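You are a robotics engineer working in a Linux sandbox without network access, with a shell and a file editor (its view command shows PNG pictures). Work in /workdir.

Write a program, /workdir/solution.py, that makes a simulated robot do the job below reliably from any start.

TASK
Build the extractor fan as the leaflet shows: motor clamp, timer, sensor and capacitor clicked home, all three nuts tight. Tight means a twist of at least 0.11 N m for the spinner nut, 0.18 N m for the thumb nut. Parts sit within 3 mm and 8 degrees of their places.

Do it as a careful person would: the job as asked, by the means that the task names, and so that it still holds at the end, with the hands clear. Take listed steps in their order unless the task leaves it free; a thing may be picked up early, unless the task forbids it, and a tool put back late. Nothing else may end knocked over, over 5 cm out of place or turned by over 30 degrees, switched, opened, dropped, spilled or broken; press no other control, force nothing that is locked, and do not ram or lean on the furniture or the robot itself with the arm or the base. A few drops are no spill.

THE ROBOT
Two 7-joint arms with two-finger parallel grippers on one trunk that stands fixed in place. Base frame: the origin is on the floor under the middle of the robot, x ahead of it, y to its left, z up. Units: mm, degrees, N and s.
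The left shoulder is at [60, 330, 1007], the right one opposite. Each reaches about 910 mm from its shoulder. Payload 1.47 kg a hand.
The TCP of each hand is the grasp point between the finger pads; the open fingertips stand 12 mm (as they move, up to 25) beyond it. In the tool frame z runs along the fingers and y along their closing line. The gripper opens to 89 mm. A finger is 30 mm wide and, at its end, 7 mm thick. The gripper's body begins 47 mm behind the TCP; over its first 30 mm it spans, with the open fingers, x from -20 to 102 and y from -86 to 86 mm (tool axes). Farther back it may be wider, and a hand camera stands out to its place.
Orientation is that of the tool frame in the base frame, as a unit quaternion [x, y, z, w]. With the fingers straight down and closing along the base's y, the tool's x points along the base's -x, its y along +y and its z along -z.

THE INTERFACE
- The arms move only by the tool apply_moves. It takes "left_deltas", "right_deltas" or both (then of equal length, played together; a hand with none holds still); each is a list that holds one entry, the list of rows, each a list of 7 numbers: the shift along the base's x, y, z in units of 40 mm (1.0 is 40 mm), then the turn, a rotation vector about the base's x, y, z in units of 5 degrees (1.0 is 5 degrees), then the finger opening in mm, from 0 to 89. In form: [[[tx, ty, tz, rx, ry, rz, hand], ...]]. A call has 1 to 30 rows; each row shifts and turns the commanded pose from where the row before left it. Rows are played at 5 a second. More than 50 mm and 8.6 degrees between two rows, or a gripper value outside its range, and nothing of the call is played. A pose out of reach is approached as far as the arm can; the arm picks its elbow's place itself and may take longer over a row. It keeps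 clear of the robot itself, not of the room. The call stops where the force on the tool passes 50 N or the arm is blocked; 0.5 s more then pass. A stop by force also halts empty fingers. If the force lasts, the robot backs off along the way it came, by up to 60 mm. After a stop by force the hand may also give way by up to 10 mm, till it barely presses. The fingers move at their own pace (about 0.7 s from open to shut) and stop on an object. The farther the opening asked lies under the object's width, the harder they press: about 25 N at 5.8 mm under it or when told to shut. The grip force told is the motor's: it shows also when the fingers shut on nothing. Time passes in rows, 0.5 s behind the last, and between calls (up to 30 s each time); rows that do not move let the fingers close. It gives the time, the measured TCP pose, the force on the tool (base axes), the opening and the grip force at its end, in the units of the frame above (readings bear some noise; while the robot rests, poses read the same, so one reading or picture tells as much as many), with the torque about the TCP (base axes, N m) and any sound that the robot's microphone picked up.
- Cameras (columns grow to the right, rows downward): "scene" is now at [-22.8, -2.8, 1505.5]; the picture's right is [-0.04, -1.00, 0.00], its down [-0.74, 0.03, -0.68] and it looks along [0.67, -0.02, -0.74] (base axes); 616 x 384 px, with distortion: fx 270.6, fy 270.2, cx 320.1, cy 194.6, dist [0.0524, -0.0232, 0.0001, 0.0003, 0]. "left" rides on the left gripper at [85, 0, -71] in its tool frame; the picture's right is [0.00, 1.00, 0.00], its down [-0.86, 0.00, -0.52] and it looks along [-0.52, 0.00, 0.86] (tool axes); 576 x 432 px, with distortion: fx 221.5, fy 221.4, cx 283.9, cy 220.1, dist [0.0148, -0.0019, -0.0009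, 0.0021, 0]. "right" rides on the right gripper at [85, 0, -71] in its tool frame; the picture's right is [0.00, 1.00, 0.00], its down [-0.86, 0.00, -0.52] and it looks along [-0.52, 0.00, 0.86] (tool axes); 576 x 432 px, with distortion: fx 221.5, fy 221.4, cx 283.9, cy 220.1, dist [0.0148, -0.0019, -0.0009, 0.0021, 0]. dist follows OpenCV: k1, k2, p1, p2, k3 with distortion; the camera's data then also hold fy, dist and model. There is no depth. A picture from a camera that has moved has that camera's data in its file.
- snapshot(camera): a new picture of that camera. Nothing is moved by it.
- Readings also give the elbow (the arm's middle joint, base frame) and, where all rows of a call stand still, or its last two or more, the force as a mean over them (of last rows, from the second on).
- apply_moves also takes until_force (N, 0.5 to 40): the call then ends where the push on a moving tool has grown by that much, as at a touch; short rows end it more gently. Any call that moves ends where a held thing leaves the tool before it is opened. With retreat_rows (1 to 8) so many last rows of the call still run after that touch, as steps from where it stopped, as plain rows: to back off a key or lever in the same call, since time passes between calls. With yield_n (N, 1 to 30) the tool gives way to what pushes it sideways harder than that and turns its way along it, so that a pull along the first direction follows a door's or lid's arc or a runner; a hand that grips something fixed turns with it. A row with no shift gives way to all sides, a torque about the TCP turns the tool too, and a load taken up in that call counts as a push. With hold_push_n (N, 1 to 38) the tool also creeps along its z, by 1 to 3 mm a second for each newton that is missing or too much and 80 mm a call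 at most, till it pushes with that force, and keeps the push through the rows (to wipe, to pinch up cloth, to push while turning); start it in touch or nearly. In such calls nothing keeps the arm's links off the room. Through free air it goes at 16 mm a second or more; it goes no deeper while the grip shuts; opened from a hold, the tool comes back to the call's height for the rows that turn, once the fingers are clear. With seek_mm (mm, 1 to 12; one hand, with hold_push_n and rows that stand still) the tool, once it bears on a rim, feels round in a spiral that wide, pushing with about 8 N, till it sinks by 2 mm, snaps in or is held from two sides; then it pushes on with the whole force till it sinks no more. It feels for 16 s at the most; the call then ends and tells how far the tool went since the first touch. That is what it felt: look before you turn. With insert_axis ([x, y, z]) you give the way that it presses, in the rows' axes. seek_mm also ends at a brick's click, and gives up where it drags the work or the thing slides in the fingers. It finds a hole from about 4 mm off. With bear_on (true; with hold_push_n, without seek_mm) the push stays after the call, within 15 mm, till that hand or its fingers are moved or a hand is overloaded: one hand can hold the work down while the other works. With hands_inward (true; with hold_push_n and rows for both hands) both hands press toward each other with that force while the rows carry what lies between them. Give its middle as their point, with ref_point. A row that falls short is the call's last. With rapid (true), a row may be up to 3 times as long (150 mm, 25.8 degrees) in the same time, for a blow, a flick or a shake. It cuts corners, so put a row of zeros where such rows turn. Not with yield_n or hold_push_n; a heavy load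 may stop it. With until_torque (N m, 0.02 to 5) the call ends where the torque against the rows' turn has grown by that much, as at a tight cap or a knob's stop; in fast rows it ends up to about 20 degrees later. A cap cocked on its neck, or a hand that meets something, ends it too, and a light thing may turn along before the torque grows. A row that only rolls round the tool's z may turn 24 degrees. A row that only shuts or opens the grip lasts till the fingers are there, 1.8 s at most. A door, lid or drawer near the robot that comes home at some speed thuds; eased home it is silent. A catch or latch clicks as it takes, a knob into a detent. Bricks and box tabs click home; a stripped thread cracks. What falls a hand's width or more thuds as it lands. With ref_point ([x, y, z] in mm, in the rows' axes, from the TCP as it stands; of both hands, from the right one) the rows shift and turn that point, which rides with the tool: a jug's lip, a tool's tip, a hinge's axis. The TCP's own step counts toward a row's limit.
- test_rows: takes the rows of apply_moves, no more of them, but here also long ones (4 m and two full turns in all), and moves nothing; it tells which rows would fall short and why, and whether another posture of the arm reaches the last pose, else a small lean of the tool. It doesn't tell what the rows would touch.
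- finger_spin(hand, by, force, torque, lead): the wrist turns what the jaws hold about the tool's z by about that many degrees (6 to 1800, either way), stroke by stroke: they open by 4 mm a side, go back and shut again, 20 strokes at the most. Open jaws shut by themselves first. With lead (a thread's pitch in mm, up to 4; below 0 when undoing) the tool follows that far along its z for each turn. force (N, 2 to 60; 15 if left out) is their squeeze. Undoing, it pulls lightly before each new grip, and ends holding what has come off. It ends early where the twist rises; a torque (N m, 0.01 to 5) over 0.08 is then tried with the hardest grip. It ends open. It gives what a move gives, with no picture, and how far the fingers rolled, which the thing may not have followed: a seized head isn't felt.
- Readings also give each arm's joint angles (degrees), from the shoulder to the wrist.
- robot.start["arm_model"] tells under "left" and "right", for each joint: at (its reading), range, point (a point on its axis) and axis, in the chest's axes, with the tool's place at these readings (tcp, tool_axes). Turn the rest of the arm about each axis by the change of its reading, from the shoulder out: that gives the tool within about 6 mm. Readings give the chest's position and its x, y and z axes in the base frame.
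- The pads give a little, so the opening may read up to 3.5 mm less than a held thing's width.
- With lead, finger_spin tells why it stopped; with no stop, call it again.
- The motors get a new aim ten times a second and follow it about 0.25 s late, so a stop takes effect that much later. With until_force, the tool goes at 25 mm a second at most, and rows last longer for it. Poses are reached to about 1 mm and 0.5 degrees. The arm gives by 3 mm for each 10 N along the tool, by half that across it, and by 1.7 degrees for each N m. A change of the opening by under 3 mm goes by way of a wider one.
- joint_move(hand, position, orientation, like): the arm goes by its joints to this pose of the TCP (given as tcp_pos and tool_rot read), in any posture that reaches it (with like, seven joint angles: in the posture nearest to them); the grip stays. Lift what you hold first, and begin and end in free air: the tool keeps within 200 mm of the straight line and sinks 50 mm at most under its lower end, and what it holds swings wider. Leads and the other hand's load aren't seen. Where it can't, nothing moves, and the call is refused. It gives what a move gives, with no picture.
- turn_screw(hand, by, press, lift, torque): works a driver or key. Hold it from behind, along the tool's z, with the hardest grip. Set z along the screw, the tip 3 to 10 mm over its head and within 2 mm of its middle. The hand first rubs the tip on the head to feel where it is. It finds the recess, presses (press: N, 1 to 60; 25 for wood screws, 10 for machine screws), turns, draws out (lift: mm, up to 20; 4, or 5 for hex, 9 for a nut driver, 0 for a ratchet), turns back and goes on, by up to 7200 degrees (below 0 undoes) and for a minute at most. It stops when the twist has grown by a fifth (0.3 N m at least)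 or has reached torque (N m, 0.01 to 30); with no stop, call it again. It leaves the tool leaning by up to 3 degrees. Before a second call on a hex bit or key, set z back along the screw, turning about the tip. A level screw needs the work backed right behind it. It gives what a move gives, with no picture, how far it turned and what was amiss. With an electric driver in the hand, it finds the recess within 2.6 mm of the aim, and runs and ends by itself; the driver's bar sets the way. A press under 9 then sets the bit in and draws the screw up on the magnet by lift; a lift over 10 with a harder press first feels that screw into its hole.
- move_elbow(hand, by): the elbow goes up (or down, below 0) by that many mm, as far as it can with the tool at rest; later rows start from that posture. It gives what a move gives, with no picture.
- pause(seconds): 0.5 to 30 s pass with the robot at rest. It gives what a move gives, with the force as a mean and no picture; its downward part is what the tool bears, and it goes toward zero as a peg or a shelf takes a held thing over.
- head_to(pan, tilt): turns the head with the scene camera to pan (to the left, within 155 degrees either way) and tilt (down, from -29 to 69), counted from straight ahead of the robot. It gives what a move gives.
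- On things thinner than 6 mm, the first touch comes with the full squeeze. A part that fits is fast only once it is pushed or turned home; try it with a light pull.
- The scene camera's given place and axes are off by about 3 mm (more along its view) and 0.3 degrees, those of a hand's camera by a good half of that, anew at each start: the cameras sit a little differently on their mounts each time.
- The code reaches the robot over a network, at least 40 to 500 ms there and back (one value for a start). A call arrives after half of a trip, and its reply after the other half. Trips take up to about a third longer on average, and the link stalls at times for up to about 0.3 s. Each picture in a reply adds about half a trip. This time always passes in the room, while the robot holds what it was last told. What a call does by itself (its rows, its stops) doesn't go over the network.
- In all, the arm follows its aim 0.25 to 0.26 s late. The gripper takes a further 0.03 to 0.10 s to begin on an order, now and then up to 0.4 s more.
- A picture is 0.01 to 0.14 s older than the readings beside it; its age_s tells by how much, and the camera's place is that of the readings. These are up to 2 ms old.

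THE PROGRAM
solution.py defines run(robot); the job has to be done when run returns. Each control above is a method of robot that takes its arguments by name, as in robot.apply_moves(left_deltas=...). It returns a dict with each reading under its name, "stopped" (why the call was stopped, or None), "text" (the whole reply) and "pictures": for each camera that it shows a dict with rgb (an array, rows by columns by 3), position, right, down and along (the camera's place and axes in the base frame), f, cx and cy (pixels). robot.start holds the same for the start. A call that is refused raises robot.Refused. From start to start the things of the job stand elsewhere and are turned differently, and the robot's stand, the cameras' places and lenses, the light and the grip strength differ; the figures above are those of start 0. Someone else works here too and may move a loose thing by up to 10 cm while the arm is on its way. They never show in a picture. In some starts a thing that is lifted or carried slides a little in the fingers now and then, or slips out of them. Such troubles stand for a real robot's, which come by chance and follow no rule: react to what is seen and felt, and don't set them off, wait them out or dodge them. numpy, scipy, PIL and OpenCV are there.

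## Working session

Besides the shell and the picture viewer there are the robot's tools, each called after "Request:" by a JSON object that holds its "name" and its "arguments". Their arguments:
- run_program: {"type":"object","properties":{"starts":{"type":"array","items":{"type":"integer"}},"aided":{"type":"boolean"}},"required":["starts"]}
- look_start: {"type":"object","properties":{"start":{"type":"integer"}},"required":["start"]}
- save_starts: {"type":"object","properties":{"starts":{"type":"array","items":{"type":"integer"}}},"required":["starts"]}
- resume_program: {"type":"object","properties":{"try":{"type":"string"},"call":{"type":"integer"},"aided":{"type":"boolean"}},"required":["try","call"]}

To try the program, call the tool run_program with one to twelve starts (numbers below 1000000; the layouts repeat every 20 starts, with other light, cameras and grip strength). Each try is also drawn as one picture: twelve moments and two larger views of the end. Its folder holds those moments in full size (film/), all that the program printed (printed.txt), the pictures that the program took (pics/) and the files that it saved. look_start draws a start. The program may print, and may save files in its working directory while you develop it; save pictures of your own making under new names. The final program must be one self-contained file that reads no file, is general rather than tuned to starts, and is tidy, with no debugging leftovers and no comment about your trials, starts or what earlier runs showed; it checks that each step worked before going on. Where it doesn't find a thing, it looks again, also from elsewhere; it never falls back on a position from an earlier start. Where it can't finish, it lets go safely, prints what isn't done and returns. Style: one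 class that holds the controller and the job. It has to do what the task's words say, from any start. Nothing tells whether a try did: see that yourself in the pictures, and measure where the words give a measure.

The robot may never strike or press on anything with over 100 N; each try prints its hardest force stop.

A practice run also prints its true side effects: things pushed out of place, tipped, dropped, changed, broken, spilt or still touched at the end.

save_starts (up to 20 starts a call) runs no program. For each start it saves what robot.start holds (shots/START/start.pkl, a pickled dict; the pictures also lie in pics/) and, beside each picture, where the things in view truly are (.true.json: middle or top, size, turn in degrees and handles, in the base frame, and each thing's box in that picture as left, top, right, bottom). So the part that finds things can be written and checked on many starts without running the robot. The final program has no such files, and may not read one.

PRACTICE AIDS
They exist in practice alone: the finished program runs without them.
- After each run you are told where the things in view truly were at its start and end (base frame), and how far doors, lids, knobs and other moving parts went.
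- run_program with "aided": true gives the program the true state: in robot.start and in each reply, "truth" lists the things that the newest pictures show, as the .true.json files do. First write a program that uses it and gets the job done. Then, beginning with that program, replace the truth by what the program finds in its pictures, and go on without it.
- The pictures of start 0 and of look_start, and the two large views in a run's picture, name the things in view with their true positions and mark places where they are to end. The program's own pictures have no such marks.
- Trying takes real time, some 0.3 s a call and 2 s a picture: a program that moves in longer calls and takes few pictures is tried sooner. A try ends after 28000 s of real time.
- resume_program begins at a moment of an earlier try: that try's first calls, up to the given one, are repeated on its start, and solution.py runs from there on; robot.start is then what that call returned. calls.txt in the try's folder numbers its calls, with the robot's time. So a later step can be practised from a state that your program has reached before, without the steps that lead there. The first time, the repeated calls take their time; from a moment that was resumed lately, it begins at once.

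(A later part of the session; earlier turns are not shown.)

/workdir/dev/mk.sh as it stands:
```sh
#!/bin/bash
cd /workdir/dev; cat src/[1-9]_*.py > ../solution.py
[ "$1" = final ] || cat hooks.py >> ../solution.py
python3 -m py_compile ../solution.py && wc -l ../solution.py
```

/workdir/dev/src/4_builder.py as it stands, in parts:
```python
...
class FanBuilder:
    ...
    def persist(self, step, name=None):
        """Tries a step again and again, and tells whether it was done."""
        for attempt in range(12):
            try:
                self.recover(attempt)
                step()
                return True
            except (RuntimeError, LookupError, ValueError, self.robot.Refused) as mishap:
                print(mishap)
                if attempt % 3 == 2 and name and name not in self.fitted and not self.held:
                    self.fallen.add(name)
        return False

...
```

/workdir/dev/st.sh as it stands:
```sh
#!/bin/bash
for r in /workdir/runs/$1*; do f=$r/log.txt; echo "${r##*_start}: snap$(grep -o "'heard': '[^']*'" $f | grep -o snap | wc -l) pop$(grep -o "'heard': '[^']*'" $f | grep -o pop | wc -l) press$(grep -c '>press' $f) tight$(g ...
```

Request:
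{"name": "run_program", "arguments": {"starts": [159,110,112,114,117,146], "aided": true}}

```text
start 159: the program ran to its end; ended at 2548 s after 1051 calls; force stops 0; side effects: none; picture: runs/037_start159/film.png
truly, at the start (base frame, mm): fan housing middle [702.0, -110.0, 787.0], turned -78.0 degrees; fan motor middle [643.0, 101.0, 770.0], turned 6.0 degrees; impeller middle [748.0, 138.0, 751.0], turned -19.0 degrees; duct ring middle [754.0, 300.0, 775.0], turned 94.0 degrees; fan grille middle [653.0, -334.0, 751.0], turned -76.0 degrees; motor clamp middle [546.0, 26.0, 753.0], turned -155.0 degrees; timer module middle [539.0, -570.0, 758.0], turned 142.0 degrees; humidity sensor middle [552.0, -162.0, 758.0], turned 12.0 degrees; capacitor middle [480.0, -78.0, 760.0], turned 16.0 degrees; spinner nut middle [537.0, 357.0, 748.0], turned -64.0 degrees; thumb nut middle [506.0, -441.0, 748.0], turned 86.0 degrees; thumb nut middle [534.0, -263.0, 748.0], turned -152.0 degrees
truly, at the end (base frame, mm): fan housing middle [661.0, -102.0, 787.0], turned -68.0 degrees; impeller middle [649.0, -71.0, 785.0], turned -70.0 degrees; duct ring middle [648.0, -70.0, 781.0], turned 101.0 degrees; fan grille middle [649.0, -70.0, 827.0], turned -68.0 degrees; motor clamp middle [648.0, -71.0, 759.0], turned 112.0 degrees; timer module middle [731.0, -154.0, 764.0], turned 112.0 degrees; humidity sensor middle [646.0, -188.0, 764.0], turned -68.0 degrees; capacitor middle [689.0, -171.0, 766.0], turned -11.0 degrees; spinner nut middle [649.0, -71.0, 804.0], turned -137.0 degrees; thumb nut middle [715.0, -99.0, 829.0], turned 122.0 degrees; thumb nut middle [582.0, -42.0, 829.0], turned -13.0 degrees
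the impeller slipped out of the fingers
the left arm was stopped: stopped in row 1 (left hand): the held thing left the tool; the commanded pose is now the measured one
the impeller slipped out of the fingers
the first thumb nut slipped out of the fingers
the first thumb nut does not catch on its thread, so it has to be turned over
the second thumb nut slipped out of the fingers
the second thumb nut does not go into its seat
the second thumb nut does not catch on its thread, so it has to be turned over
the second thumb nut slipped out of the fingers
the second thumb nut does not catch on its thread, so it has to be turned over
the second thumb nut slipped out of the fingers
the left arm was stopped: stopped in row 3 (left hand): the held thing left the tool; the commanded pose is now the measured one
the second thumb nut slipped out of the fingers
the second thumb nut does not catch on its thread, so it has to be turned over
the right arm fell short
['second thumb nut']

start 110: the program ran to its end; ended at 2148 s after 752 calls; force stops 0; side effects: none; picture: runs/037_start110/film.png
truly, at the start (base frame, mm): fan housing middle [670.0, -72.0, 787.0], turned -80.0 degrees; fan motor middle [822.0, 77.0, 770.0], turned 19.0 degrees; impeller middle [600.0, 127.0, 751.0], turned 173.0 degrees; duct ring middle [926.0, 258.0, 775.0], turned 107.0 degrees; fan grille middle [762.0, -301.0, 751.0], turned 85.0 degrees; motor clamp middle [621.0, 421.0, 753.0], turned 20.0 degrees; timer module middle [495.0, -97.0, 758.0], turned -46.0 degrees; humidity sensor middle [574.0, -272.0, 758.0], turned -123.0 degrees; capacitor middle [517.0, -363.0, 760.0], turned -114.0 degrees; spinner nut middle [606.0, 252.0, 748.0], turned 39.0 degrees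; thumb nut middle [654.0, -395.0, 748.0], turned -167.0 degrees; thumb nut middle [576.0, -362.0, 748.0], turned 142.0 degrees
truly, at the end (base frame, mm): fan housing middle [658.0, -91.0, 787.0], turned -75.0 degrees; impeller middle [649.0, -58.0, 785.0], turned 164.0 degrees; duct ring middle [649.0, -58.0, 781.0], turned 57.0 degrees; fan grille middle [649.0, -58.0, 827.0], turned 105.0 degrees; motor clamp middle [649.0, -58.0, 759.0], turned -74.0 degrees; timer module middle [722.0, -150.0, 764.0], turned -75.0 degrees; humidity sensor middle [633.0, -174.0, 764.0], turned -75.0 degrees; capacitor middle [677.0, -162.0, 766.0], turned -99.0 degrees; spinner nut middle [649.0, -58.0, 804.0], turned 9.0 degrees; thumb nut middle [586.0, -22.0, 829.0], turned -103.0 degrees; thumb nut middle [711.0, -93.0, 829.0], turned 42.0 degrees
the fingers did not close on the motor clamp
the motor clamp is not where it was
the first thumb nut does not catch on its thread, so it has to be turned over
the second thumb nut slipped out of the fingers
['second thumb nut']

start 112: the program ran to its end; ended at 2159 s after 771 calls; force stops 0; side effects: none; picture: runs/037_start112/film.png
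truly, at the start (base frame, mm): fan housing middle [620.0, -142.0, 787.0], turned -172.0 degrees; fan motor middle [581.0, 78.0, 770.0], turned 131.0 degrees; impeller middle [687.0, 65.0, 751.0], turned -76.0 degrees; duct ring middle [643.0, 280.0, 775.0], turned 24.0 degrees; fan grille middle [816.0, -458.0, 751.0], turned -12.0 degrees; motor clamp middle [528.0, 237.0, 753.0], turned 0.0 degrees; timer module middle [567.0, -361.0, 758.0], turned 93.0 degrees; humidity sensor middle [707.0, -398.0, 758.0], turned -175.0 degrees; capacitor middle [651.0, -497.0, 760.0], turned 84.0 degrees; spinner nut middle [493.0, 17.0, 748.0], turned -161.0 degrees; thumb nut middle [635.0, -614.0, 748.0], turned -67.0 degrees; thumb nut middle [708.0, -311.0, 748.0], turned -5.0 degrees
truly, at the end (base frame, mm): fan housing middle [618.0, -143.0, 787.0], turned -172.0 degrees; impeller middle [652.0, -139.0, 785.0], turned -112.0 degrees; duct ring middle [651.0, -139.0, 781.0], turned 15.0 degrees; fan grille middle [652.0, -139.0, 827.0], turned 8.0 degrees; motor clamp middle [652.0, -139.0, 759.0], turned 8.0 degrees; timer module middle [551.0, -199.0, 764.0], turned -172.0 degrees; humidity sensor middle [538.0, -108.0, 764.0], turned -172.0 degrees; capacitor middle [545.0, -154.0, 766.0], turned -178.0 degrees; spinner nut middle [651.0, -139.0, 804.0], turned 167.0 degrees; thumb nut middle [695.0, -81.0, 829.0], turned 12.0 degrees; thumb nut middle [608.0, -196.0, 829.0], turned -145.0 degrees
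the fingers did not close on the sensor
the sensor is not where it was
the fingers did not close on the impeller
the first thumb nut does not catch on its thread, so it has to be turned over
the second thumb nut does not catch on its thread, so it has to be turned over
['second thumb nut']

start 114: the program ran to its end; ended at 2281 s after 805 calls; force stops 0; side effects: none; picture: runs/037_start114/film.png
truly, at the start (base frame, mm): fan housing middle [661.0, -121.0, 787.0], turned -83.0 degrees; fan motor middle [675.0, 235.0, 770.0], turned -69.0 degrees; impeller middle [466.0, -25.0, 751.0], turned -166.0 degrees; duct ring middle [673.0, 92.0, 775.0], turned -39.0 degrees; fan grille middle [703.0, -351.0, 751.0], turned 55.0 degrees; motor clamp middle [469.0, 230.0, 753.0], turned 87.0 degrees; timer module middle [527.0, -572.0, 758.0], turned -102.0 degrees; humidity sensor middle [547.0, -379.0, 758.0], turned 52.0 degrees; capacitor middle [560.0, -478.0, 760.0], turned -78.0 degrees; spinner nut middle [557.0, 139.0, 748.0], turned 123.0 degrees; thumb nut middle [452.0, -149.0, 748.0], turned -2.0 degrees; thumb nut middle [482.0, -242.0, 748.0], turned -121.0 degrees
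truly, at the end (base frame, mm): fan housing middle [663.0, -122.0, 787.0], turned -82.0 degrees; impeller middle [659.0, -88.0, 785.0], turned 156.0 degrees; duct ring middle [658.0, -88.0, 781.0], turned -18.0 degrees; fan grille middle [659.0, -87.0, 827.0], turned 98.0 degrees; motor clamp middle [659.0, -88.0, 759.0], turned 8.0 degrees; timer module middle [719.0, -189.0, 764.0], turned 98.0 degrees; humidity sensor middle [628.0, -201.0, 764.0], turned 97.0 degrees; capacitor middle [673.0, -195.0, 766.0], turned -55.0 degrees; thumb nut middle [716.0, -132.0, 829.0], turned -135.0 degrees; thumb nut middle [602.0, -44.0, 829.0], turned -132.0 degrees
the first thumb nut does not catch on its thread, so it has to be turned over
the fingers met something over the second thumb nut
the fingers did not close on the second thumb nut
the second thumb nut does not catch on its thread, so it has to be turned over
['second thumb nut']

start 117: the program ran to its end; ended at 1408 s after 564 calls; force stops 0; side effects: none; picture: runs/037_start117/film.png
truly, at the start (base frame, mm): fan housing middle [624.0, -97.0, 787.0], turned -86.0 degrees; fan motor middle [502.0, 162.0, 770.0], turned -81.0 degrees; impeller middle [478.0, -25.0, 751.0], turned 99.0 degrees; duct ring middle [710.0, 127.0, 775.0], turned -33.0 degrees; fan grille middle [507.0, -401.0, 751.0], turned -94.0 degrees; motor clamp middle [518.0, 81.0, 753.0], turned -107.0 degrees; timer module middle [759.0, -105.0, 758.0], turned -161.0 degrees; humidity sensor middle [545.0, -292.0, 758.0], turned 162.0 degrees; capacitor middle [698.0, -335.0, 760.0], turned -62.0 degrees; spinner nut middle [507.0, 277.0, 748.0], turned -17.0 degrees; thumb nut middle [484.0, -177.0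, 748.0], turned 38.0 degrees; thumb nut middle [617.0, -449.0, 748.0], turned 12.0 degrees
truly, at the end (base frame, mm): fan housing middle [624.0, -97.0, 787.0], turned -85.0 degrees; impeller middle [622.0, -63.0, 785.0], turned 34.0 degrees; duct ring middle [622.0, -62.0, 781.0], turned -45.0 degrees; fan grille middle [622.0, -63.0, 827.0], turned -85.0 degrees; motor clamp middle [622.0, -63.0, 759.0], turned -175.0 degrees; timer module middle [676.0, -167.0, 764.0], turned -86.0 degrees; humidity sensor middle [585.0, -174.0, 764.0], turned 94.0 degrees; capacitor middle [630.0, -170.0, 766.0], turned -57.0 degrees; spinner nut middle [622.0, -63.0, 804.0], turned -73.0 degrees; thumb nut middle [677.0, -109.0, 829.0], turned -2.0 degrees; thumb nut middle [566.0, -16.0, 829.0], turned 31.0 degrees
the first thumb nut slipped out of the fingers
the second thumb nut slipped out of the fingers
['second thumb nut']

start 146: the program ran to its end; ended at 2120 s after 810 calls; force stops 0; side effects: none; picture: runs/037_start146/film.png
truly, at the start (base frame, mm): fan housing middle [647.0, -129.0, 787.0], turned -2.0 degrees; fan motor middle [702.0, 250.0, 770.0], turned 32.0 degrees; impeller middle [694.0, 89.0, 751.0], turned 43.0 degrees; duct ring middle [524.0, 71.0, 775.0], turned 99.0 degrees; fan grille middle [693.0, -318.0, 751.0], turned -19.0 degrees; motor clamp middle [489.0, 202.0, 753.0], turned -124.0 degrees; timer module middle [518.0, -276.0, 758.0], turned -49.0 degrees; humidity sensor middle [444.0, -549.0, 758.0], turned -175.0 degrees; capacitor middle [518.0, -374.0, 760.0], turned 153.0 degrees; spinner nut middle [465.0, -172.0, 748.0], turned 113.0 degrees; thumb nut middle [515.0, -504.0, 748.0],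 turned 2.0 degrees; thumb nut middle [601.0, -464.0, 748.0], turned 87.0 degrees
truly, at the end (base frame, mm): fan housing middle [640.0, -134.0, 787.0], turned -1.0 degrees; impeller middle [606.0, -133.0, 785.0], turned -1.0 degrees; duct ring middle [607.0, -132.0, 781.0], turned 82.0 degrees; fan grille middle [606.0, -133.0, 827.0], turned -2.0 degrees; timer module middle [715.0, -89.0, 764.0], turned -1.0 degrees; humidity sensor middle [714.0, -181.0, 764.0], turned 179.0 degrees; capacitor middle [714.0, -135.0, 766.0], turned -134.0 degrees; thumb nut middle [555.0, -183.0, 829.0], turned -138.0 degrees; thumb nut middle [658.0, -83.0, 829.0], turned -37.0 degrees
the first thumb nut does not catch on its thread, so it has to be turned over
the first thumb nut slipped out of the fingers
the second thumb nut does not catch on its thread, so it has to be turned over
['second thumb nut']
```

```bash
cd /workdir/dev; cat tg.sh; ./tg.sh 037 | cut -c1-200; ./st.sh 037; grep -n -B3 -A8 "fell short" ../runs/037_start159/log.txt | cut -c1-250 | head -50
```

```text
#!/bin/bash
for r in /workdir/runs/$1*; do awk -v s=${r##*_start} '/>tighten/{on=1; l=s" "$2":"; n=0; next} /[<!]tighten/{print l, $2, mx; on=0; mx=""} on&&/ n1 /{match($0,/ M[-0-9.]+/); l=l" "substr($0,RSTART+2,RLENGTH-2)} on&&/heard/{mx="HEARD"}' $r/log.txt | sed 's/0\././g'; done
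110 spinner: .08 .24 .23 True 
110 first: .25 .2 .19 .09 .17 .12 .07 .06 .05 .07 .19 .21 .35 .35 True 
110 second: .27 .35 .39 True 
112 spinner: .09 .1 .17 .21 True 
112 first: .18 .24 .37 True 
112 second: .33 .18 .21 .21 .13 .21 .16 .14 .08 .06 -.04 .06 .24 .31 .26 True 
114 spinner: .04 .16 .27 .31 True 
114 first: .12 .1 .1 .03 .14 .25 .29 .21 .34 True 
114 second: .24 .2 .14 .15 .09 .1 .09 .01 .16 .23 .26 .3 True 
117 spinner: .07 .12 .22 .24 True 
117 first: .15 .13 .36 .26 .26 True 
117 second: .11 .08 .08 -.02 -.01 .17 .24 .3 .33 True 
146 spinner: .03 .18 .24 .23 True 
146 first: .2 .31 .2 .26 .14 .14 .12 .13 .11 .05 .14 .2 .26 .28 .34 True 
146 second: .11 .09 .05 .1 .16 .24 .32 .33 True 
159 spinner: .05 .26 .28 True 
159 first: .27 .31 .37 True 
159 second: .27 .26 .24 .21 .16 .16 .1 .05 .01 .0 .16 .27 .28 .33 True 
110: snap4 pop0 press0 tight3 other[] feel31 Fmax19 0short real 2419 cpu 194
112: snap4 pop0 press0 tight3 other[] feel24 Fmax30 0short real 2421 cpu 210
114: snap4 pop0 press0 tight3 other[] feel23 Fmax12 0short real 2605 cpu 241
117: snap4 pop0 press0 tight3 other[] feel29 Fmax18 0short real 1776 cpu 160
146: snap4 pop0 press0 tight3 other[] feel29 Fmax12 0short real 2516 cpu 219
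159: snap4 pop0 press0 tight3 other[ 4 thud ] feel36 Fmax7 1short real 2889 cpu 328
1656-   look v951 right bias [0.24, -0.59, 1.36]
1657-    hold 1.81 <630.4 -417.0 854.5 y171.0 t0.6> [[[629.00 -416.00 866.00] -24.00 1 [857.00 874.00]]]
1658-   .952 apply t2277 r n5 p[611.7, -416.2, 835.4] F[0.3, -0.7, -1.1] M0.01 o25.1 {'right hand out of reach, approached as far as the arm can': 'row 3 (row 3: joint 5 at its end (1 is at the shoulder); short by 19.0 mm and 0.0 degrees)'}
1659:  !set_down RuntimeError('the right arm fell short')
1660: !retrieve RuntimeError('the right arm fell short')
1661:!fit RuntimeError('the right arm fell short')
1662-  .953 apply t2278 r n4 p[612.8, -416.2, 889.3] F[-0.1, -0.6, -0.4] M0.03 o25.1 
1663-  .954 apply t2282 r n15 p[399.1, -679.9, 1018.3] F[-0.3, -0.6, -0.5] M0.0 o25.1 q[-123, 35, 96, 104, -35, 82, 26] 
1664-  .955 joint t2285 r n0 p[400.1, -680.1, 1020.1] F[-0.3, 0.2, -0.6] M-0.05 o25.1 q[-55, 2, 9, 106, 0, 72, -1] 
1665- test 6 []
1666- test 6 []
1667- test 6 []
1668- test 6 []
1669- test 6 []
```

```bash
cd /workdir/dev; sed -i 's/for attempt in range(12):/for attempt in range(16):/' src/4_builder.py; ./mk.sh final; cat src/1_geometry.py src/3_vision.py
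```

```text
1676 ../solution.py
"""Builds the extractor fan from the parts on the table, in the leaflet's order.

Every thing is modelled by a few prisms. The models are found in the pictures by colour and
shape, measured on their edges, and used to plan grasps that are in reach and clear of the
rest. Poses are 4 x 4 matrices; units are mm, degrees, N and N m.
"""
from collections import namedtuple
from functools import lru_cache
from itertools import islice, product
from types import SimpleNamespace

import cv2
import numpy as np
from numpy.linalg import inv, norm
from scipy.spatial.transform import Rotation


# ---------------------------------------------------------------- poses and shapes

def pose(position=(0, 0, 0), yaw=0, turn=None):
    """A pose from a position and either a yaw or a rotation vector."""
    matrix = np.eye(4)
    vector = np.array([0, 0, yaw] if turn is None else turn, float)
    matrix[:3, :3] = Rotation.from_rotvec(vector, degrees=True).as_matrix()
    matrix[:3, 3] = position
    return matrix


def carried(frame, points):
    return points @ frame[:3, :3].T + frame[:3, 3]


def raised(frame, height):
    return pose((0, 0, height)) @ frame


def turn_between(start, goal):
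    return Rotation.from_matrix(goal[:3, :3] @ start[:3, :3].T).as_rotvec(degrees=True)


def wrapped(angle, period=360):
    return (angle + period / 2) % period - period / 2


def heading(frame):
    """The yaw of a frame, told by its y axis, which for a tool is the closing line."""
    return np.degrees(np.arctan2(-frame[0, 1], frame[1, 1]))


def upright(frame, height):
    """The frame stood level at a height."""
    return pose((*frame[:2, 3], height), heading(frame))


def tilt(frame):
    """How far a frame's z axis leans from straight up."""
    return np.degrees(np.arccos(np.clip(frame[2, 2], -1, 1)))


def box(length, width, x=0, y=0):
    return np.array([[-1, -1], [1, -1], [1, 1], [-1, 1]]) * [length / 2, width / 2] + [x, y]


def disc(diameter, x=0, y=0):
    return np.array([x, y, diameter / 2])


# A prism from z = low to high in the frame `at`; outline and hole are discs or convex polygons.
Prism = namedtuple("Prism", "colour outline low high hole at", defaults=(None, np.eye(4)))


def placed(prisms, frame):
    return [prism._replace(at=frame @ prism.at) for prism in prisms]


def corners(prism):
    shape = prism.outline if prism.outline.ndim == 2 else box(*[2 * prism.outline[2]] * 2, *prism.outline[:2])
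    return carried(prism.at, np.array([(x, y, z) for x, y in shape for z in (prism.low, prism.high)]))


def boxed(prisms):
    """Each prism with the lowest and highest corner of a roomy box round it."""
    return [(prism, corners(prism).min(0) - 25, corners(prism).max(0) + 25) for prism in prisms]


def side_normals(polygon):
    sides = np.diff(polygon, axis=0, append=polygon[:1])
    return sides[:, ::-1] * (1, -1) / np.hypot(*sides.T)[:, None]


def outside(shape, points):
    """How far points lie outside a flat shape (below zero: inside)."""
    if shape.ndim == 1:
        return np.hypot(points[:, 0] - shape[0], points[:, 1] - shape[1]) - shape[2]
    normals = side_normals(shape)
    return (points[:, :2] @ normals.T - (shape * normals).sum(1)).max(1)


def distances(prism, points):
    local = carried(inv(prism.at), points)
    aside = outside(prism.outline, local)
    if prism.hole is not None:
        aside = np.maximum(aside, -outside(prism.hole, local))
    beyond = np.maximum(local[:, 2] - prism.high, prism.low - local[:, 2])
    return np.hypot(np.maximum(aside, 0), np.maximum(beyond, 0))


def crossing(shape, eye, rays):
    """Where rays enter and leave the endless column over a flat shape."""
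    if shape.ndim == 1:
        start = eye[:2] - shape[:2]
        a, b = rays[:, 0] ** 2 + rays[:, 1] ** 2 + 1e-12, rays[:, :2] @ start
        square = b * b - a * (start @ start - shape[2] ** 2)
        root = np.sqrt(np.maximum(square, 0))
        return np.where(square > 0, (-b - root) / a, np.inf), (root - b) / a
    normals = side_normals(shape)
    pace = normals @ rays[:, :2].T + 1e-12
    steps = ((shape - eye[:2]) * normals).sum(1)[:, None] / pace
    return np.where(pace < 0, steps, -np.inf).max(0), np.where(pace > 0, steps, np.inf).min(0)


def cast(prisms, eye, rays):
    """For each ray: the depth of its first hit, the prism hit (or -1), and if on an end face."""
    depth, index = np.full(len(rays), np.inf), np.full(len(rays), -1)
    on_end = np.zeros(len(rays), bool)
    for number, prism in enumerate(prisms):
        start, ways = (eye - prism.at[:3, 3]) @ prism.at[:3, :3], rays @ prism.at[:3, :3]
        ends = (np.array([[prism.low], [prism.high]]) - start[2]) / (ways[:, 2] + 1e-12)
        enter, leave = crossing(prism.outline, start, ways)
        enter, leave = np.maximum(enter, ends.min(0)), np.minimum(leave, ends.max(0))
        if prism.hole is not None:
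            gap_start, gap_end = crossing(prism.hole, start, ways)
            enter = np.where((enter >= gap_start) & (enter < gap_end), gap_end, enter)
        hit = (enter < leave) & (enter > 0) & (enter < depth)
        depth[hit], index[hit], on_end[hit] = enter[hit], number, (enter == ends.min(0))[hit]
    return depth, index, on_end


def along(start, end, spacing):
    """Points spread over a line, each with the line's direction."""
    start, end = np.array(start, float), np.array(end, float)
    count = max(1, int(norm(end - start) / spacing))
    points = start + (end - start) * (np.arange(count)[:, None] + 0.5) / count
    return np.hstack([points, 0 * points + (end - start) / norm(end - start)])


def contour(prism, eye, spacing):
    """Points on all edges of a prism, and on its silhouette for that eye, with their directions."""
    lines, levels = [], (prism.low, prism.high)
    for shape in (prism.outline, prism.hole):
        if shape is None:
            continue
        if shape.ndim == 2:
            uprights = shape
            for (start, end), z in product(zip(shape, np.roll(shape, -1, 0)), levels):
                lines.append(along((*start, z), (*end, z), spacing))
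        else:
            angles = np.linspace(0, 2 * np.pi, max(12, int(2 * np.pi * shape[2] / spacing)), False)
            ring = np.c_[np.cos(angles), np.sin(angles), 0 * angles]
            lines += [np.c_[ring * shape[2] + (*shape[:2], z), np.cross((0, 0, 1), ring)] for z in levels]
            x, y = carried(inv(prism.at), eye)[:2] - shape[:2]
            angles = np.arctan2(y, x) + np.array([1, -1]) * np.arccos(min(1, shape[2] / np.hypot(x, y)))
            uprights = shape[:2] + shape[2] * np.c_[np.cos(angles), np.sin(angles)]
        lines += [along((*foot, prism.low), (*foot, prism.high), spacing) for foot in uprights]
    lines = np.vstack(lines)
    return np.c_[carried(prism.at, lines[:, :3]), lines[:, 3:] @ prism.at[:3, :3].T]


def lowest(prisms, frame):
    """The height of the lowest point of prisms in a pose."""
    return min(contour(prism, np.full(3, 1e4), 3)[:, 2].min() for prism in placed(prisms, frame))


# ---------------------------------------------------------------- pictures

CELL = 2.5
MAP_X, MAP_Y = np.arange(250, 1150, CELL), np.arange(-900, 900, CELL)


def camera_pose(picture):
    frame = pose(picture["position"])
    frame[:3, :3] = Rotation.from_matrix(np.c_[picture["right"], picture["down"], picture["along"]]).as_matrix()
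    return frame


def pixels(view, points):
    """Where points show in a view; those far out of its field go off the picture."""
    local, lens = carried(inv(view.camera), points), view.lens
    x, y = np.moveaxis(np.clip(local[..., :2] / np.maximum(local[..., 2:], 1), -2, 2), -1, 0)
    k1, k2, p1, p2, k3 = lens["dist"]
    r = x * x + y * y
    gain = 1 + np.polyval((k3, k2, k1, 0), np.minimum(r, 3))
    return np.stack([lens["f"] * (x * gain + 2 * p1 * x * y + p2 * (r + 2 * x * x)) + lens["cx"],
                     lens["fy"] * (y * gain + 2 * p2 * x * y + p1 * (r + 2 * y * y)) + lens["cy"]], -1)


def sampled(image, spots, method=cv2.INTER_LINEAR):
    """The image at a table of pixel positions, and zero off the picture."""
    return cv2.remap(image, spots.astype(np.float32), None, method)


def make_view(picture, camera, hands):
    """A picture ready for use; `hands` holds the pose and the blocks of each hand that may show."""
    image = cv2.GaussianBlur(picture["rgb"].astype(np.float32), (0, 0), 0.6)
    view = SimpleNamespace(lens=picture, camera=camera, eye=camera[:3, 3], image=image, map=None)
    clear = np.ones(image.shape[:2], np.uint8)
    for tool, blocks in hands:
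        if norm(tool[:3, 3] - view.eye) < 130:
            clear[int(picture["cy"] + 0.7 * picture["fy"]):] = 0
        for low, high in blocks:
            points = carried(tool, np.array(list(product(*zip(low, high)))))
            if carried(inv(camera), points)[:, 2].min() > 10:
                cv2.fillConvexPoly(clear, cv2.convexHull(pixels(view, points).round().astype(np.int32)), 0)
    view.clear = cv2.erode(clear, np.ones((7, 7), np.uint8), borderValue=0)
    return view


def tints(colours, table):
    """Colours as two hues and a brightness, all zero for the table's own colour."""
    ratio = np.log((colours + 4) / (table + 4))
    tint = np.stack([3 * (ratio[..., 0] - ratio[..., 1]), 3 * (ratio[..., 2] - ratio[..., 1]), ratio.mean(-1)], -1)
    return (tint / np.sqrt(1 + (tint * tint).sum(-1, keepdims=True) / 2)).astype(np.float32)


def map_points(height, rows=slice(None), columns=slice(None)):
    x, y = np.meshgrid(MAP_X[rows], MAP_Y[columns], indexing="ij")
    return np.stack([x, y, np.full_like(x, height)], -1)


def lay_on_table(view, height):
    """Gives the view its map: the tints that it shows on the table's plane, and where it sees it."""
    spots = pixels(view, map_points(height))
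    blur = max(0.3, 0.4 * CELL * view.lens["f"] / (view.eye[2] - height))
    colours = sampled(cv2.GaussianBlur(view.image, (0, 0), blur), spots)
    view.seen = sampled(view.clear, spots, cv2.INTER_NEAREST) > 0
    hue = tints(colours, TABLE)
    greenish = view.seen & (abs(hue[..., 0] + hue[..., 1]) < 0.55) & (norm(hue, axis=2) < 0.75)
    view.table = np.median(colours[greenish], 0) if greenish.sum() > 200 else TABLE
    view.map = tints(colours, view.table)
    view.bare = view.seen & (norm(view.map[..., :2], axis=2) < 0.25) & (abs(view.map[..., 2]) < 0.33)


def table_outline(views):
    """The map's cells that lie on the table top."""
    bare = np.any([view.bare for view in views], 0) & np.all([view.bare | ~view.seen for view in views], 0)
    top = cv2.morphologyEx(bare.astype(np.uint8), cv2.MORPH_OPEN, np.ones((15, 15)))
    if not top.any():
        raise RuntimeError("the table is not in sight")
    return cv2.fillConvexPoly(top, cv2.convexHull(cv2.findNonZero(top)), 1) > 0


def table_prism(cells, height):
    """A slab a little smaller than the table top."""
    hull = cv2.convexHull(cv2.findNonZero(cv2.erode(cells.astype(np.uint8), np.ones((13, 13)))), clockwise=True)
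    columns, rows = cv2.approxPolyDP(hull, 2, True)[:, 0].T
    return Prism(tuple(TABLE), np.c_[MAP_X[rows], MAP_Y[columns]], height - 1, height)


def shadow_window(prisms, eye, height, margin):
    """The rows and columns of the map that prisms cover for an eye."""
    points = np.vstack([corners(prism) for prism in prisms])
    share = (eye[2] - height) / np.maximum(eye[2] - points[:, 2:], 0.4 * (eye[2] - height))
    cells = (eye[:2] + (points[:, :2] - eye[:2]) * share - (MAP_X[0], MAP_Y[0])) / CELL
    low, high = (np.clip(ends, 0, (len(MAP_X), len(MAP_Y))).astype(int)
                 for ends in (cells.min(0) - margin, cells.max(0) + margin + 1))
    return slice(low[0], high[0]), slice(low[1], high[1])


def surfaces(prisms, eye, rays):
    """The colours that rays meet, and the light on them: sides get less than tops."""
    _, index, on_end = cast(prisms, eye, rays)
    colours = np.array([prism.colour for prism in prisms] + [TABLE])[index]
    return colours, np.where((index >= 0) & ~on_end, 0.7, 1)[:, None]


def drawn(prisms, eye, height, window):
    """The tints that prisms would give in a window of the map, and which cells they cover."""
    points = map_points(height, *window)
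    colours = np.multiply(*surfaces(prisms, eye, points.reshape(-1, 3) - eye)).reshape(points.shape)
    return tints(cv2.GaussianBlur(colours, (0, 0), 0.7), TABLE), (colours != TABLE).any(2)


def covered(prisms, view, height):
    """The cells of the map that prisms cover in a view, with a border."""
    cells, window = np.zeros(view.seen.shape, np.uint8), shadow_window(prisms, view.eye, height, 1)
    if cells[window].size:
        cells[window] = drawn(prisms, view.eye, height, window)[1]
    return cv2.dilate(cells, np.ones((5, 5))) > 0


def share_seen(prisms, view, usable, height):
    cells = covered(prisms, view, height)
    return (cells & usable).sum() / max(1, cells.sum())


def likeness(prisms, views, free, height, reach):
    """How like the maps the prisms look, from 0 to 1, when shifted by up to `reach` cells."""
    def slid(image, patch):
        return cv2.matchTemplate(image.astype(np.float32), patch.astype(np.float32), cv2.TM_CCORR)

    alike, total, full = np.zeros((2 * reach + 1,) * 2), 1e-6, 0
    border = 3 + int(np.ptp(corners(prisms[0]), axis=0).max() / 30)
    for view, usable in zip(views, free):
        window = rows, columns = shadow_window(prisms, view.eye, height, border + 1)
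        if not usable[window].any():
            continue
        patch, body = drawn(prisms, view.eye, height, window)
        near = cv2.dilate(body.astype(np.uint8), np.ones((2 * border + 1,) * 2))
        around = rows.start - reach, rows.stop + reach, columns.start - reach, columns.stop + reach
        seen = cut(usable, *around)
        shown, energy = cut(view.map, *around) * seen[..., None], (patch * patch).sum(2)
        weight = 1 / norm(view.eye - prisms[0].at[:3, 3])
        alike = alike + weight * 2 * slid(shown, patch)
        total = total + weight * (slid((shown * shown).sum(2), near) + slid(seen, energy))
        full = max(full, weight * 2 * energy.sum())
    return alike / np.maximum(total, 0.6 * full)


def cut(image, top, bottom, left, right):
    """A window of an image, filled with zeros where it lies beyond it."""
    window = np.zeros((bottom - top, right - left, *image.shape[2:]), image.dtype)
    inner = image[max(top, 0):bottom, max(left, 0):right]
    window[max(-top, 0):, max(-left, 0):][:inner.shape[0], :inner.shape[1]] = inner
    return window


def likely_places(kind, views, free, height, count):
    """The places where the maps have the most of a thing's main colours."""
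    wanted = tints(0.85 * np.array([prism.colour for prism in kind.prisms[:2]]), TABLE)
    alike, seen = 0, 0.3
    for view, usable in zip(views, free):
        match = 2 * view.map @ wanted.T / ((view.map ** 2).sum(2, keepdims=True) + (wanted ** 2).sum(1))
        alike, seen = alike + np.maximum(match.max(2), 0) ** 2 * usable, seen + usable
    size = min(kind.radius, 100) / CELL
    score, places = cv2.GaussianBlur(alike / seen, (0, 0), 0.6 * size), []
    for _ in range(count):
        row, column = np.unravel_index(score.argmax(), score.shape)
        places.append((MAP_X[row], MAP_Y[column], height))
        cv2.circle(score, (int(column), int(row)), int(size + 10), -1, -1)
    return places


def best_match(prisms, guesses, views, free, height, reach):
    """The best likeness, and its pose, near any of the guessed poses."""
    best = (-1, None)
    for guess in guesses:
        score = likeness(placed(prisms, guess), views, free, height, reach)
        row, column = np.unravel_index(score.argmax(), score.shape)
        if score[row, column] > best[0]:
            best = score[row, column], pose(((row - reach) * CELL, (column - reach) * CELL, 0)) @ guess
    return best


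def detect(prisms, kind, views, free, height, places):
    """The best likeness of a thing, and its pose, in any turn near any of the places."""
    step = 15 if kind.radius > 40 else 22.5
    yaws = np.arange(0, kind.period, step) - kind.period // 2 // step * step
    guesses = [pose(place, yaw) for place in places for yaw in yaws]
    score, found = best_match(prisms, guesses, views, free, height, int((30 + kind.radius / 3) / CELL))
    for spread in (step, step / 2, step / 4, step / 8):
        turns = (0,) if kind.period == ROUND else (0, -spread, spread)
        score, found = best_match(prisms, [found @ pose(yaw=yaw) for yaw in turns], views, free, height, 8)
    return score, found


def edge_normals(view, lines):
    """Where points on edges show, and the picture's directions across those edges."""
    spots = pixels(view, lines[:, :3])
    ways = pixels(view, lines[:, :3] + 0.1 * lines[:, 3:6]) - spots
    return spots, ways[:, ::-1] * (-1, 1) / (norm(ways, axis=1)[:, None] + 1e-12)


def visible_edges(view, prisms, others):
    """The points where prisms should stand out in a view, with the change of colour across them."""
    spacing = 2.5 * norm(view.eye - prisms[0].at[:3, 3]) / view.lens["f"]
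    lines = np.vstack([contour(prism, view.eye, spacing) for prism in prisms])
    lines = lines[sampled(view.clear, pixels(view, lines[None, :, :3]), cv2.INTER_NEAREST)[0] > 0]
    scene, rays = prisms + others, lines[:, :3] - view.eye
    lines = lines[cast(scene, view.eye, rays)[0] > 1 - 0.4 / norm(rays, axis=1)]
    rays = lines[:, :3] - view.eye
    aside = np.cross(rays, lines[:, 3:])
    aside *= 0.8 / view.lens["f"] * norm(rays, axis=1)[:, None] / (norm(aside, axis=1)[:, None] + 1e-12)
    ahead, behind = (surfaces(scene, view.eye, rays + way * aside) for way in (1, -1))
    change = np.multiply(*ahead) - np.multiply(*behind)
    # Creases count only on the matt white plastic; on the glossy parts highlights shift them.
    keep = (abs(change) > 10).any(1) & ((ahead[0] != behind[0]).any(1) | (ahead[0] == WHITE).all(1))
    return np.c_[lines, aside][keep], change[keep]


def edge_offsets(view, spots, normals, change, radius):
    """How far along the normals the picture's edges lie, and how strong they are."""
    steps = np.arange(-radius - 1, radius + 1.01, 0.25)
    line, aside = spots[:, None] + steps[:, None] * normals[:, None], normals[:, None, ::-1] * (1, -1)
    profile = sum(sampled(view.image, line + shift * aside, cv2.INTER_CUBIC) for shift in (-0.7, 0, 0.7)) / 3
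    slope, steps = profile[:, 4:] - profile[:, :-4], steps[2:-2]
    signed = (slope * (change / norm(change, axis=1)[:, None])[:, None]).sum(2)
    slope = np.where(abs(change.mean(1))[:, None] > 25, signed, norm(slope, axis=2))
    before, here, after = slope[:, :-2], slope[:, 1:-1], slope[:, 2:]
    merit = np.where((here >= before) & (here > after), here * np.exp(-(steps[1:-1] / radius) ** 2), 0)
    best = np.arange(len(spots)), merit.argmax(1)
    bend = np.minimum(before[best] - 2 * here[best] + after[best], -1e-6)
    offsets = steps[1:-1][best[1]] + 0.25 * np.clip(0.5 * (before[best] - after[best]) / bend, -1, 1)
    return offsets, np.where(merit[best] > 0, here[best], 0)


def align(views, edges, frame, spread, radii):
    """The motion that lays edges on those in the views, and the share of them that agree.

    edges(view, motion) gives points, directions and ways across, with the change of colour that
    way. spread tells how uncertain the shifts and turns are, in the axes of the frame.
    """
    def motion(amounts):
        return frame @ pose(amounts[:3], turn=amounts[3:]) @ inv(frame)

    spread, amounts, agreement = np.array(spread, float), np.zeros(6), 0
    for radius in radii:
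        now, rows = motion(amounts), []
        nudges = [motion(amounts + 0.01 * step) @ inv(now) for step in np.diag(spread)]
        for view in views:
            lines, change = edges(view, now)
            if len(lines):
                spots, normals = edge_normals(view, lines)
                across = pixels(view, lines[:, :3] + 0.1 * lines[:, 6:]) - spots
                normals *= np.sign((across * normals).sum(1))[:, None]
                slopes = [((pixels(view, carried(nudge, lines[:, :3])) - spots) * normals).sum(1) / 0.01
                          for nudge in nudges]
                rows.append(np.column_stack([*slopes, *edge_offsets(view, spots, normals, change, radius)]))
        if sum(map(len, rows)) < 8:
            return now, 0
        rows = np.vstack(rows)
        slopes, offsets, strength = rows[:, :6], rows[:, 6], rows[:, 7]
        weights = trust = np.clip((strength - 2) / 8, 0, 1)
        for _ in range(6):
            step = np.linalg.solve(slopes.T @ (slopes * weights[:, None]) + np.eye(6),
                                   slopes.T @ (offsets * weights) - amounts / np.maximum(spread, 1e-9))
            misfit = offsets - slopes @ step
            weights = trust / (1 + (4 * misfit / radius) ** 2)
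        amounts += step * spread
        agreement = np.mean((abs(misfit) < 0.8) & (strength > 3))
    return motion(amounts), agreement


def gains(view, colours, scene, points):
    """How much better than the known scene each colour explains what shows at a table of points."""
    def misfit(colour):
        return np.min([((shown - tints(light * np.array(colour), TABLE)) ** 2).sum(2)
                       for light in (0.5, 0.7, 1, 1.3)], 0)

    spots = pixels(view, points)
    shown, clear = tints(sampled(view.image, spots), view.table), sampled(view.clear, spots, cv2.INTER_NEAREST)
    index = cast(scene, view.eye, points.reshape(-1, 3) - view.eye)[1].reshape(clear.shape)
    known = misfit(np.array([prism.colour for prism in scene])[index])
    return np.array([clear * (index >= 0) * (known - other) / (known + other + 0.1) for other in map(misfit, colours)])


def stray_places(kind, views, scene, cells, floor):
    """The places over cells of the map, at any height, with the most of a part's colour unexplained."""
    rows, columns = (slice(found.min(), found.max() + 1, 2) for found in np.nonzero(cells))
    points = np.array([map_points(floor + height, rows, columns) for height in range(12, 110, 16)])
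    votes = [sum(np.maximum(gains(view, [kind.prisms[0].colour], scene, layer)[0], -0.3) for view in views)
             for layer in points]
    score = np.array([cv2.GaussianBlur(vote, (0, 0), kind.radius / 4 / CELL) for vote in votes])
    score[:, ~cells[rows, columns]] = -np.inf
    while True:
        place = points[np.unravel_index(score.argmax(), score.shape)]
        score[norm((points - place)[..., :2], axis=3) < kind.radius + 40] = -np.inf
        yield place


def colour_support(kind, views, scene, place):
    """A function that tells how much a part, in a pose near a place, helps to explain the views."""
    def support(frame):
        prisms, total = placed(kind.prisms, frame), 0
        for eye, rays, limit, gain in clues:
            depth, index, _ = cast(prisms, eye, rays)
            front = np.flatnonzero(depth < limit)
            total += gain[index[front], front].sum()
        return total / area

    standing, clues, area = placed(kind.prisms, pose(place - middle_of(kind))), [], 1
    steps = np.linspace(-1, 1, 40) * (norm(np.vstack(list(map(corners, standing))) - place, axis=1).max() + 12)
    for view in views:
        points = place + steps[:, None] * view.camera[:3, 0] + steps[:, None, None] * view.camera[:3, 1]
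        rays = points.reshape(-1, 3) - view.eye
        gain = gains(view, [prism.colour for prism in kind.prisms], scene, points)
        clues.append((view.eye, rays, cast(scene, view.eye, rays)[0], gain.reshape(len(gain), -1)))
        area += (cast(standing, view.eye, rays)[1] >= 0).sum()
    return support


def any_attitude(kind, support, place):
    """The pose near a place, in any attitude, that has the most support; upright is the likeliest."""
    def merit(frame):
        return support(frame @ centred) + (0.2 if kind.radius > FLAT else 0.02) * frame[2, 2]

    def improved(score, frame, size):
        for step in chance.normal(0, size, (10, 6)) * (chance.random((10, 6)) < 0.6):
            other = pose(frame[:3, 3] + 6 * step[:3], turn=20 * step[3:]) @ pose(-frame[:3, 3]) @ frame
            score, frame = max((score, frame), (merit(other), other), key=lambda pair: pair[0])
        return score, frame

    centred, chance = pose(-middle_of(kind)), np.random.default_rng(0)
    frames = [pose(place, yaw) @ pose(turn=turn) for yaw in range(0, 360, 45)
              for turn in ((0, 0, 0), (90, 0, 0), (0, 90, 0), (180, 0, 0))]
    best = [(merit(frame), frame) for frame in frames]
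    for count, size in ((32, 1), (20, 0.8), (12, 0.6), (8, 0.5), (6, 0.4), (4, 0.3), (3, 0.2), (2, 0.15), (2, 0.1)):
        best = sorted((improved(*pair, size) for pair in best[:count]), key=lambda pair: -pair[0])
    return best[0][1] @ centred


def mark_contrast(mark, views, scene, frame):
    """How well a part's mark shows where it would be in a pose; a little if it cannot be seen."""
    height, way, length, shade = mark
    stripes = carried(frame, np.array([[(x, y, height) for x in np.linspace(-length, length, 12)]
                                       for y in (0, -7.5, 7.5)]))
    contrasts = []
    for view in views:
        spots, ray = pixels(view, stripes), stripes.mean((0, 1)) - view.eye
        if (-way * frame[:3, 2] @ ray > 0.35 * norm(ray) and cast(scene, view.eye, ray[None])[0] > 1
                and sampled(view.clear, spots, cv2.INTER_NEAREST).all()):
            middle, *flanks = shade * np.log(sampled(view.image, spots).mean((1, 2)) + 4)
            contrasts.append(middle - max(flanks))
    return np.clip(max(contrasts, default=0.08), 0, 0.25)
```

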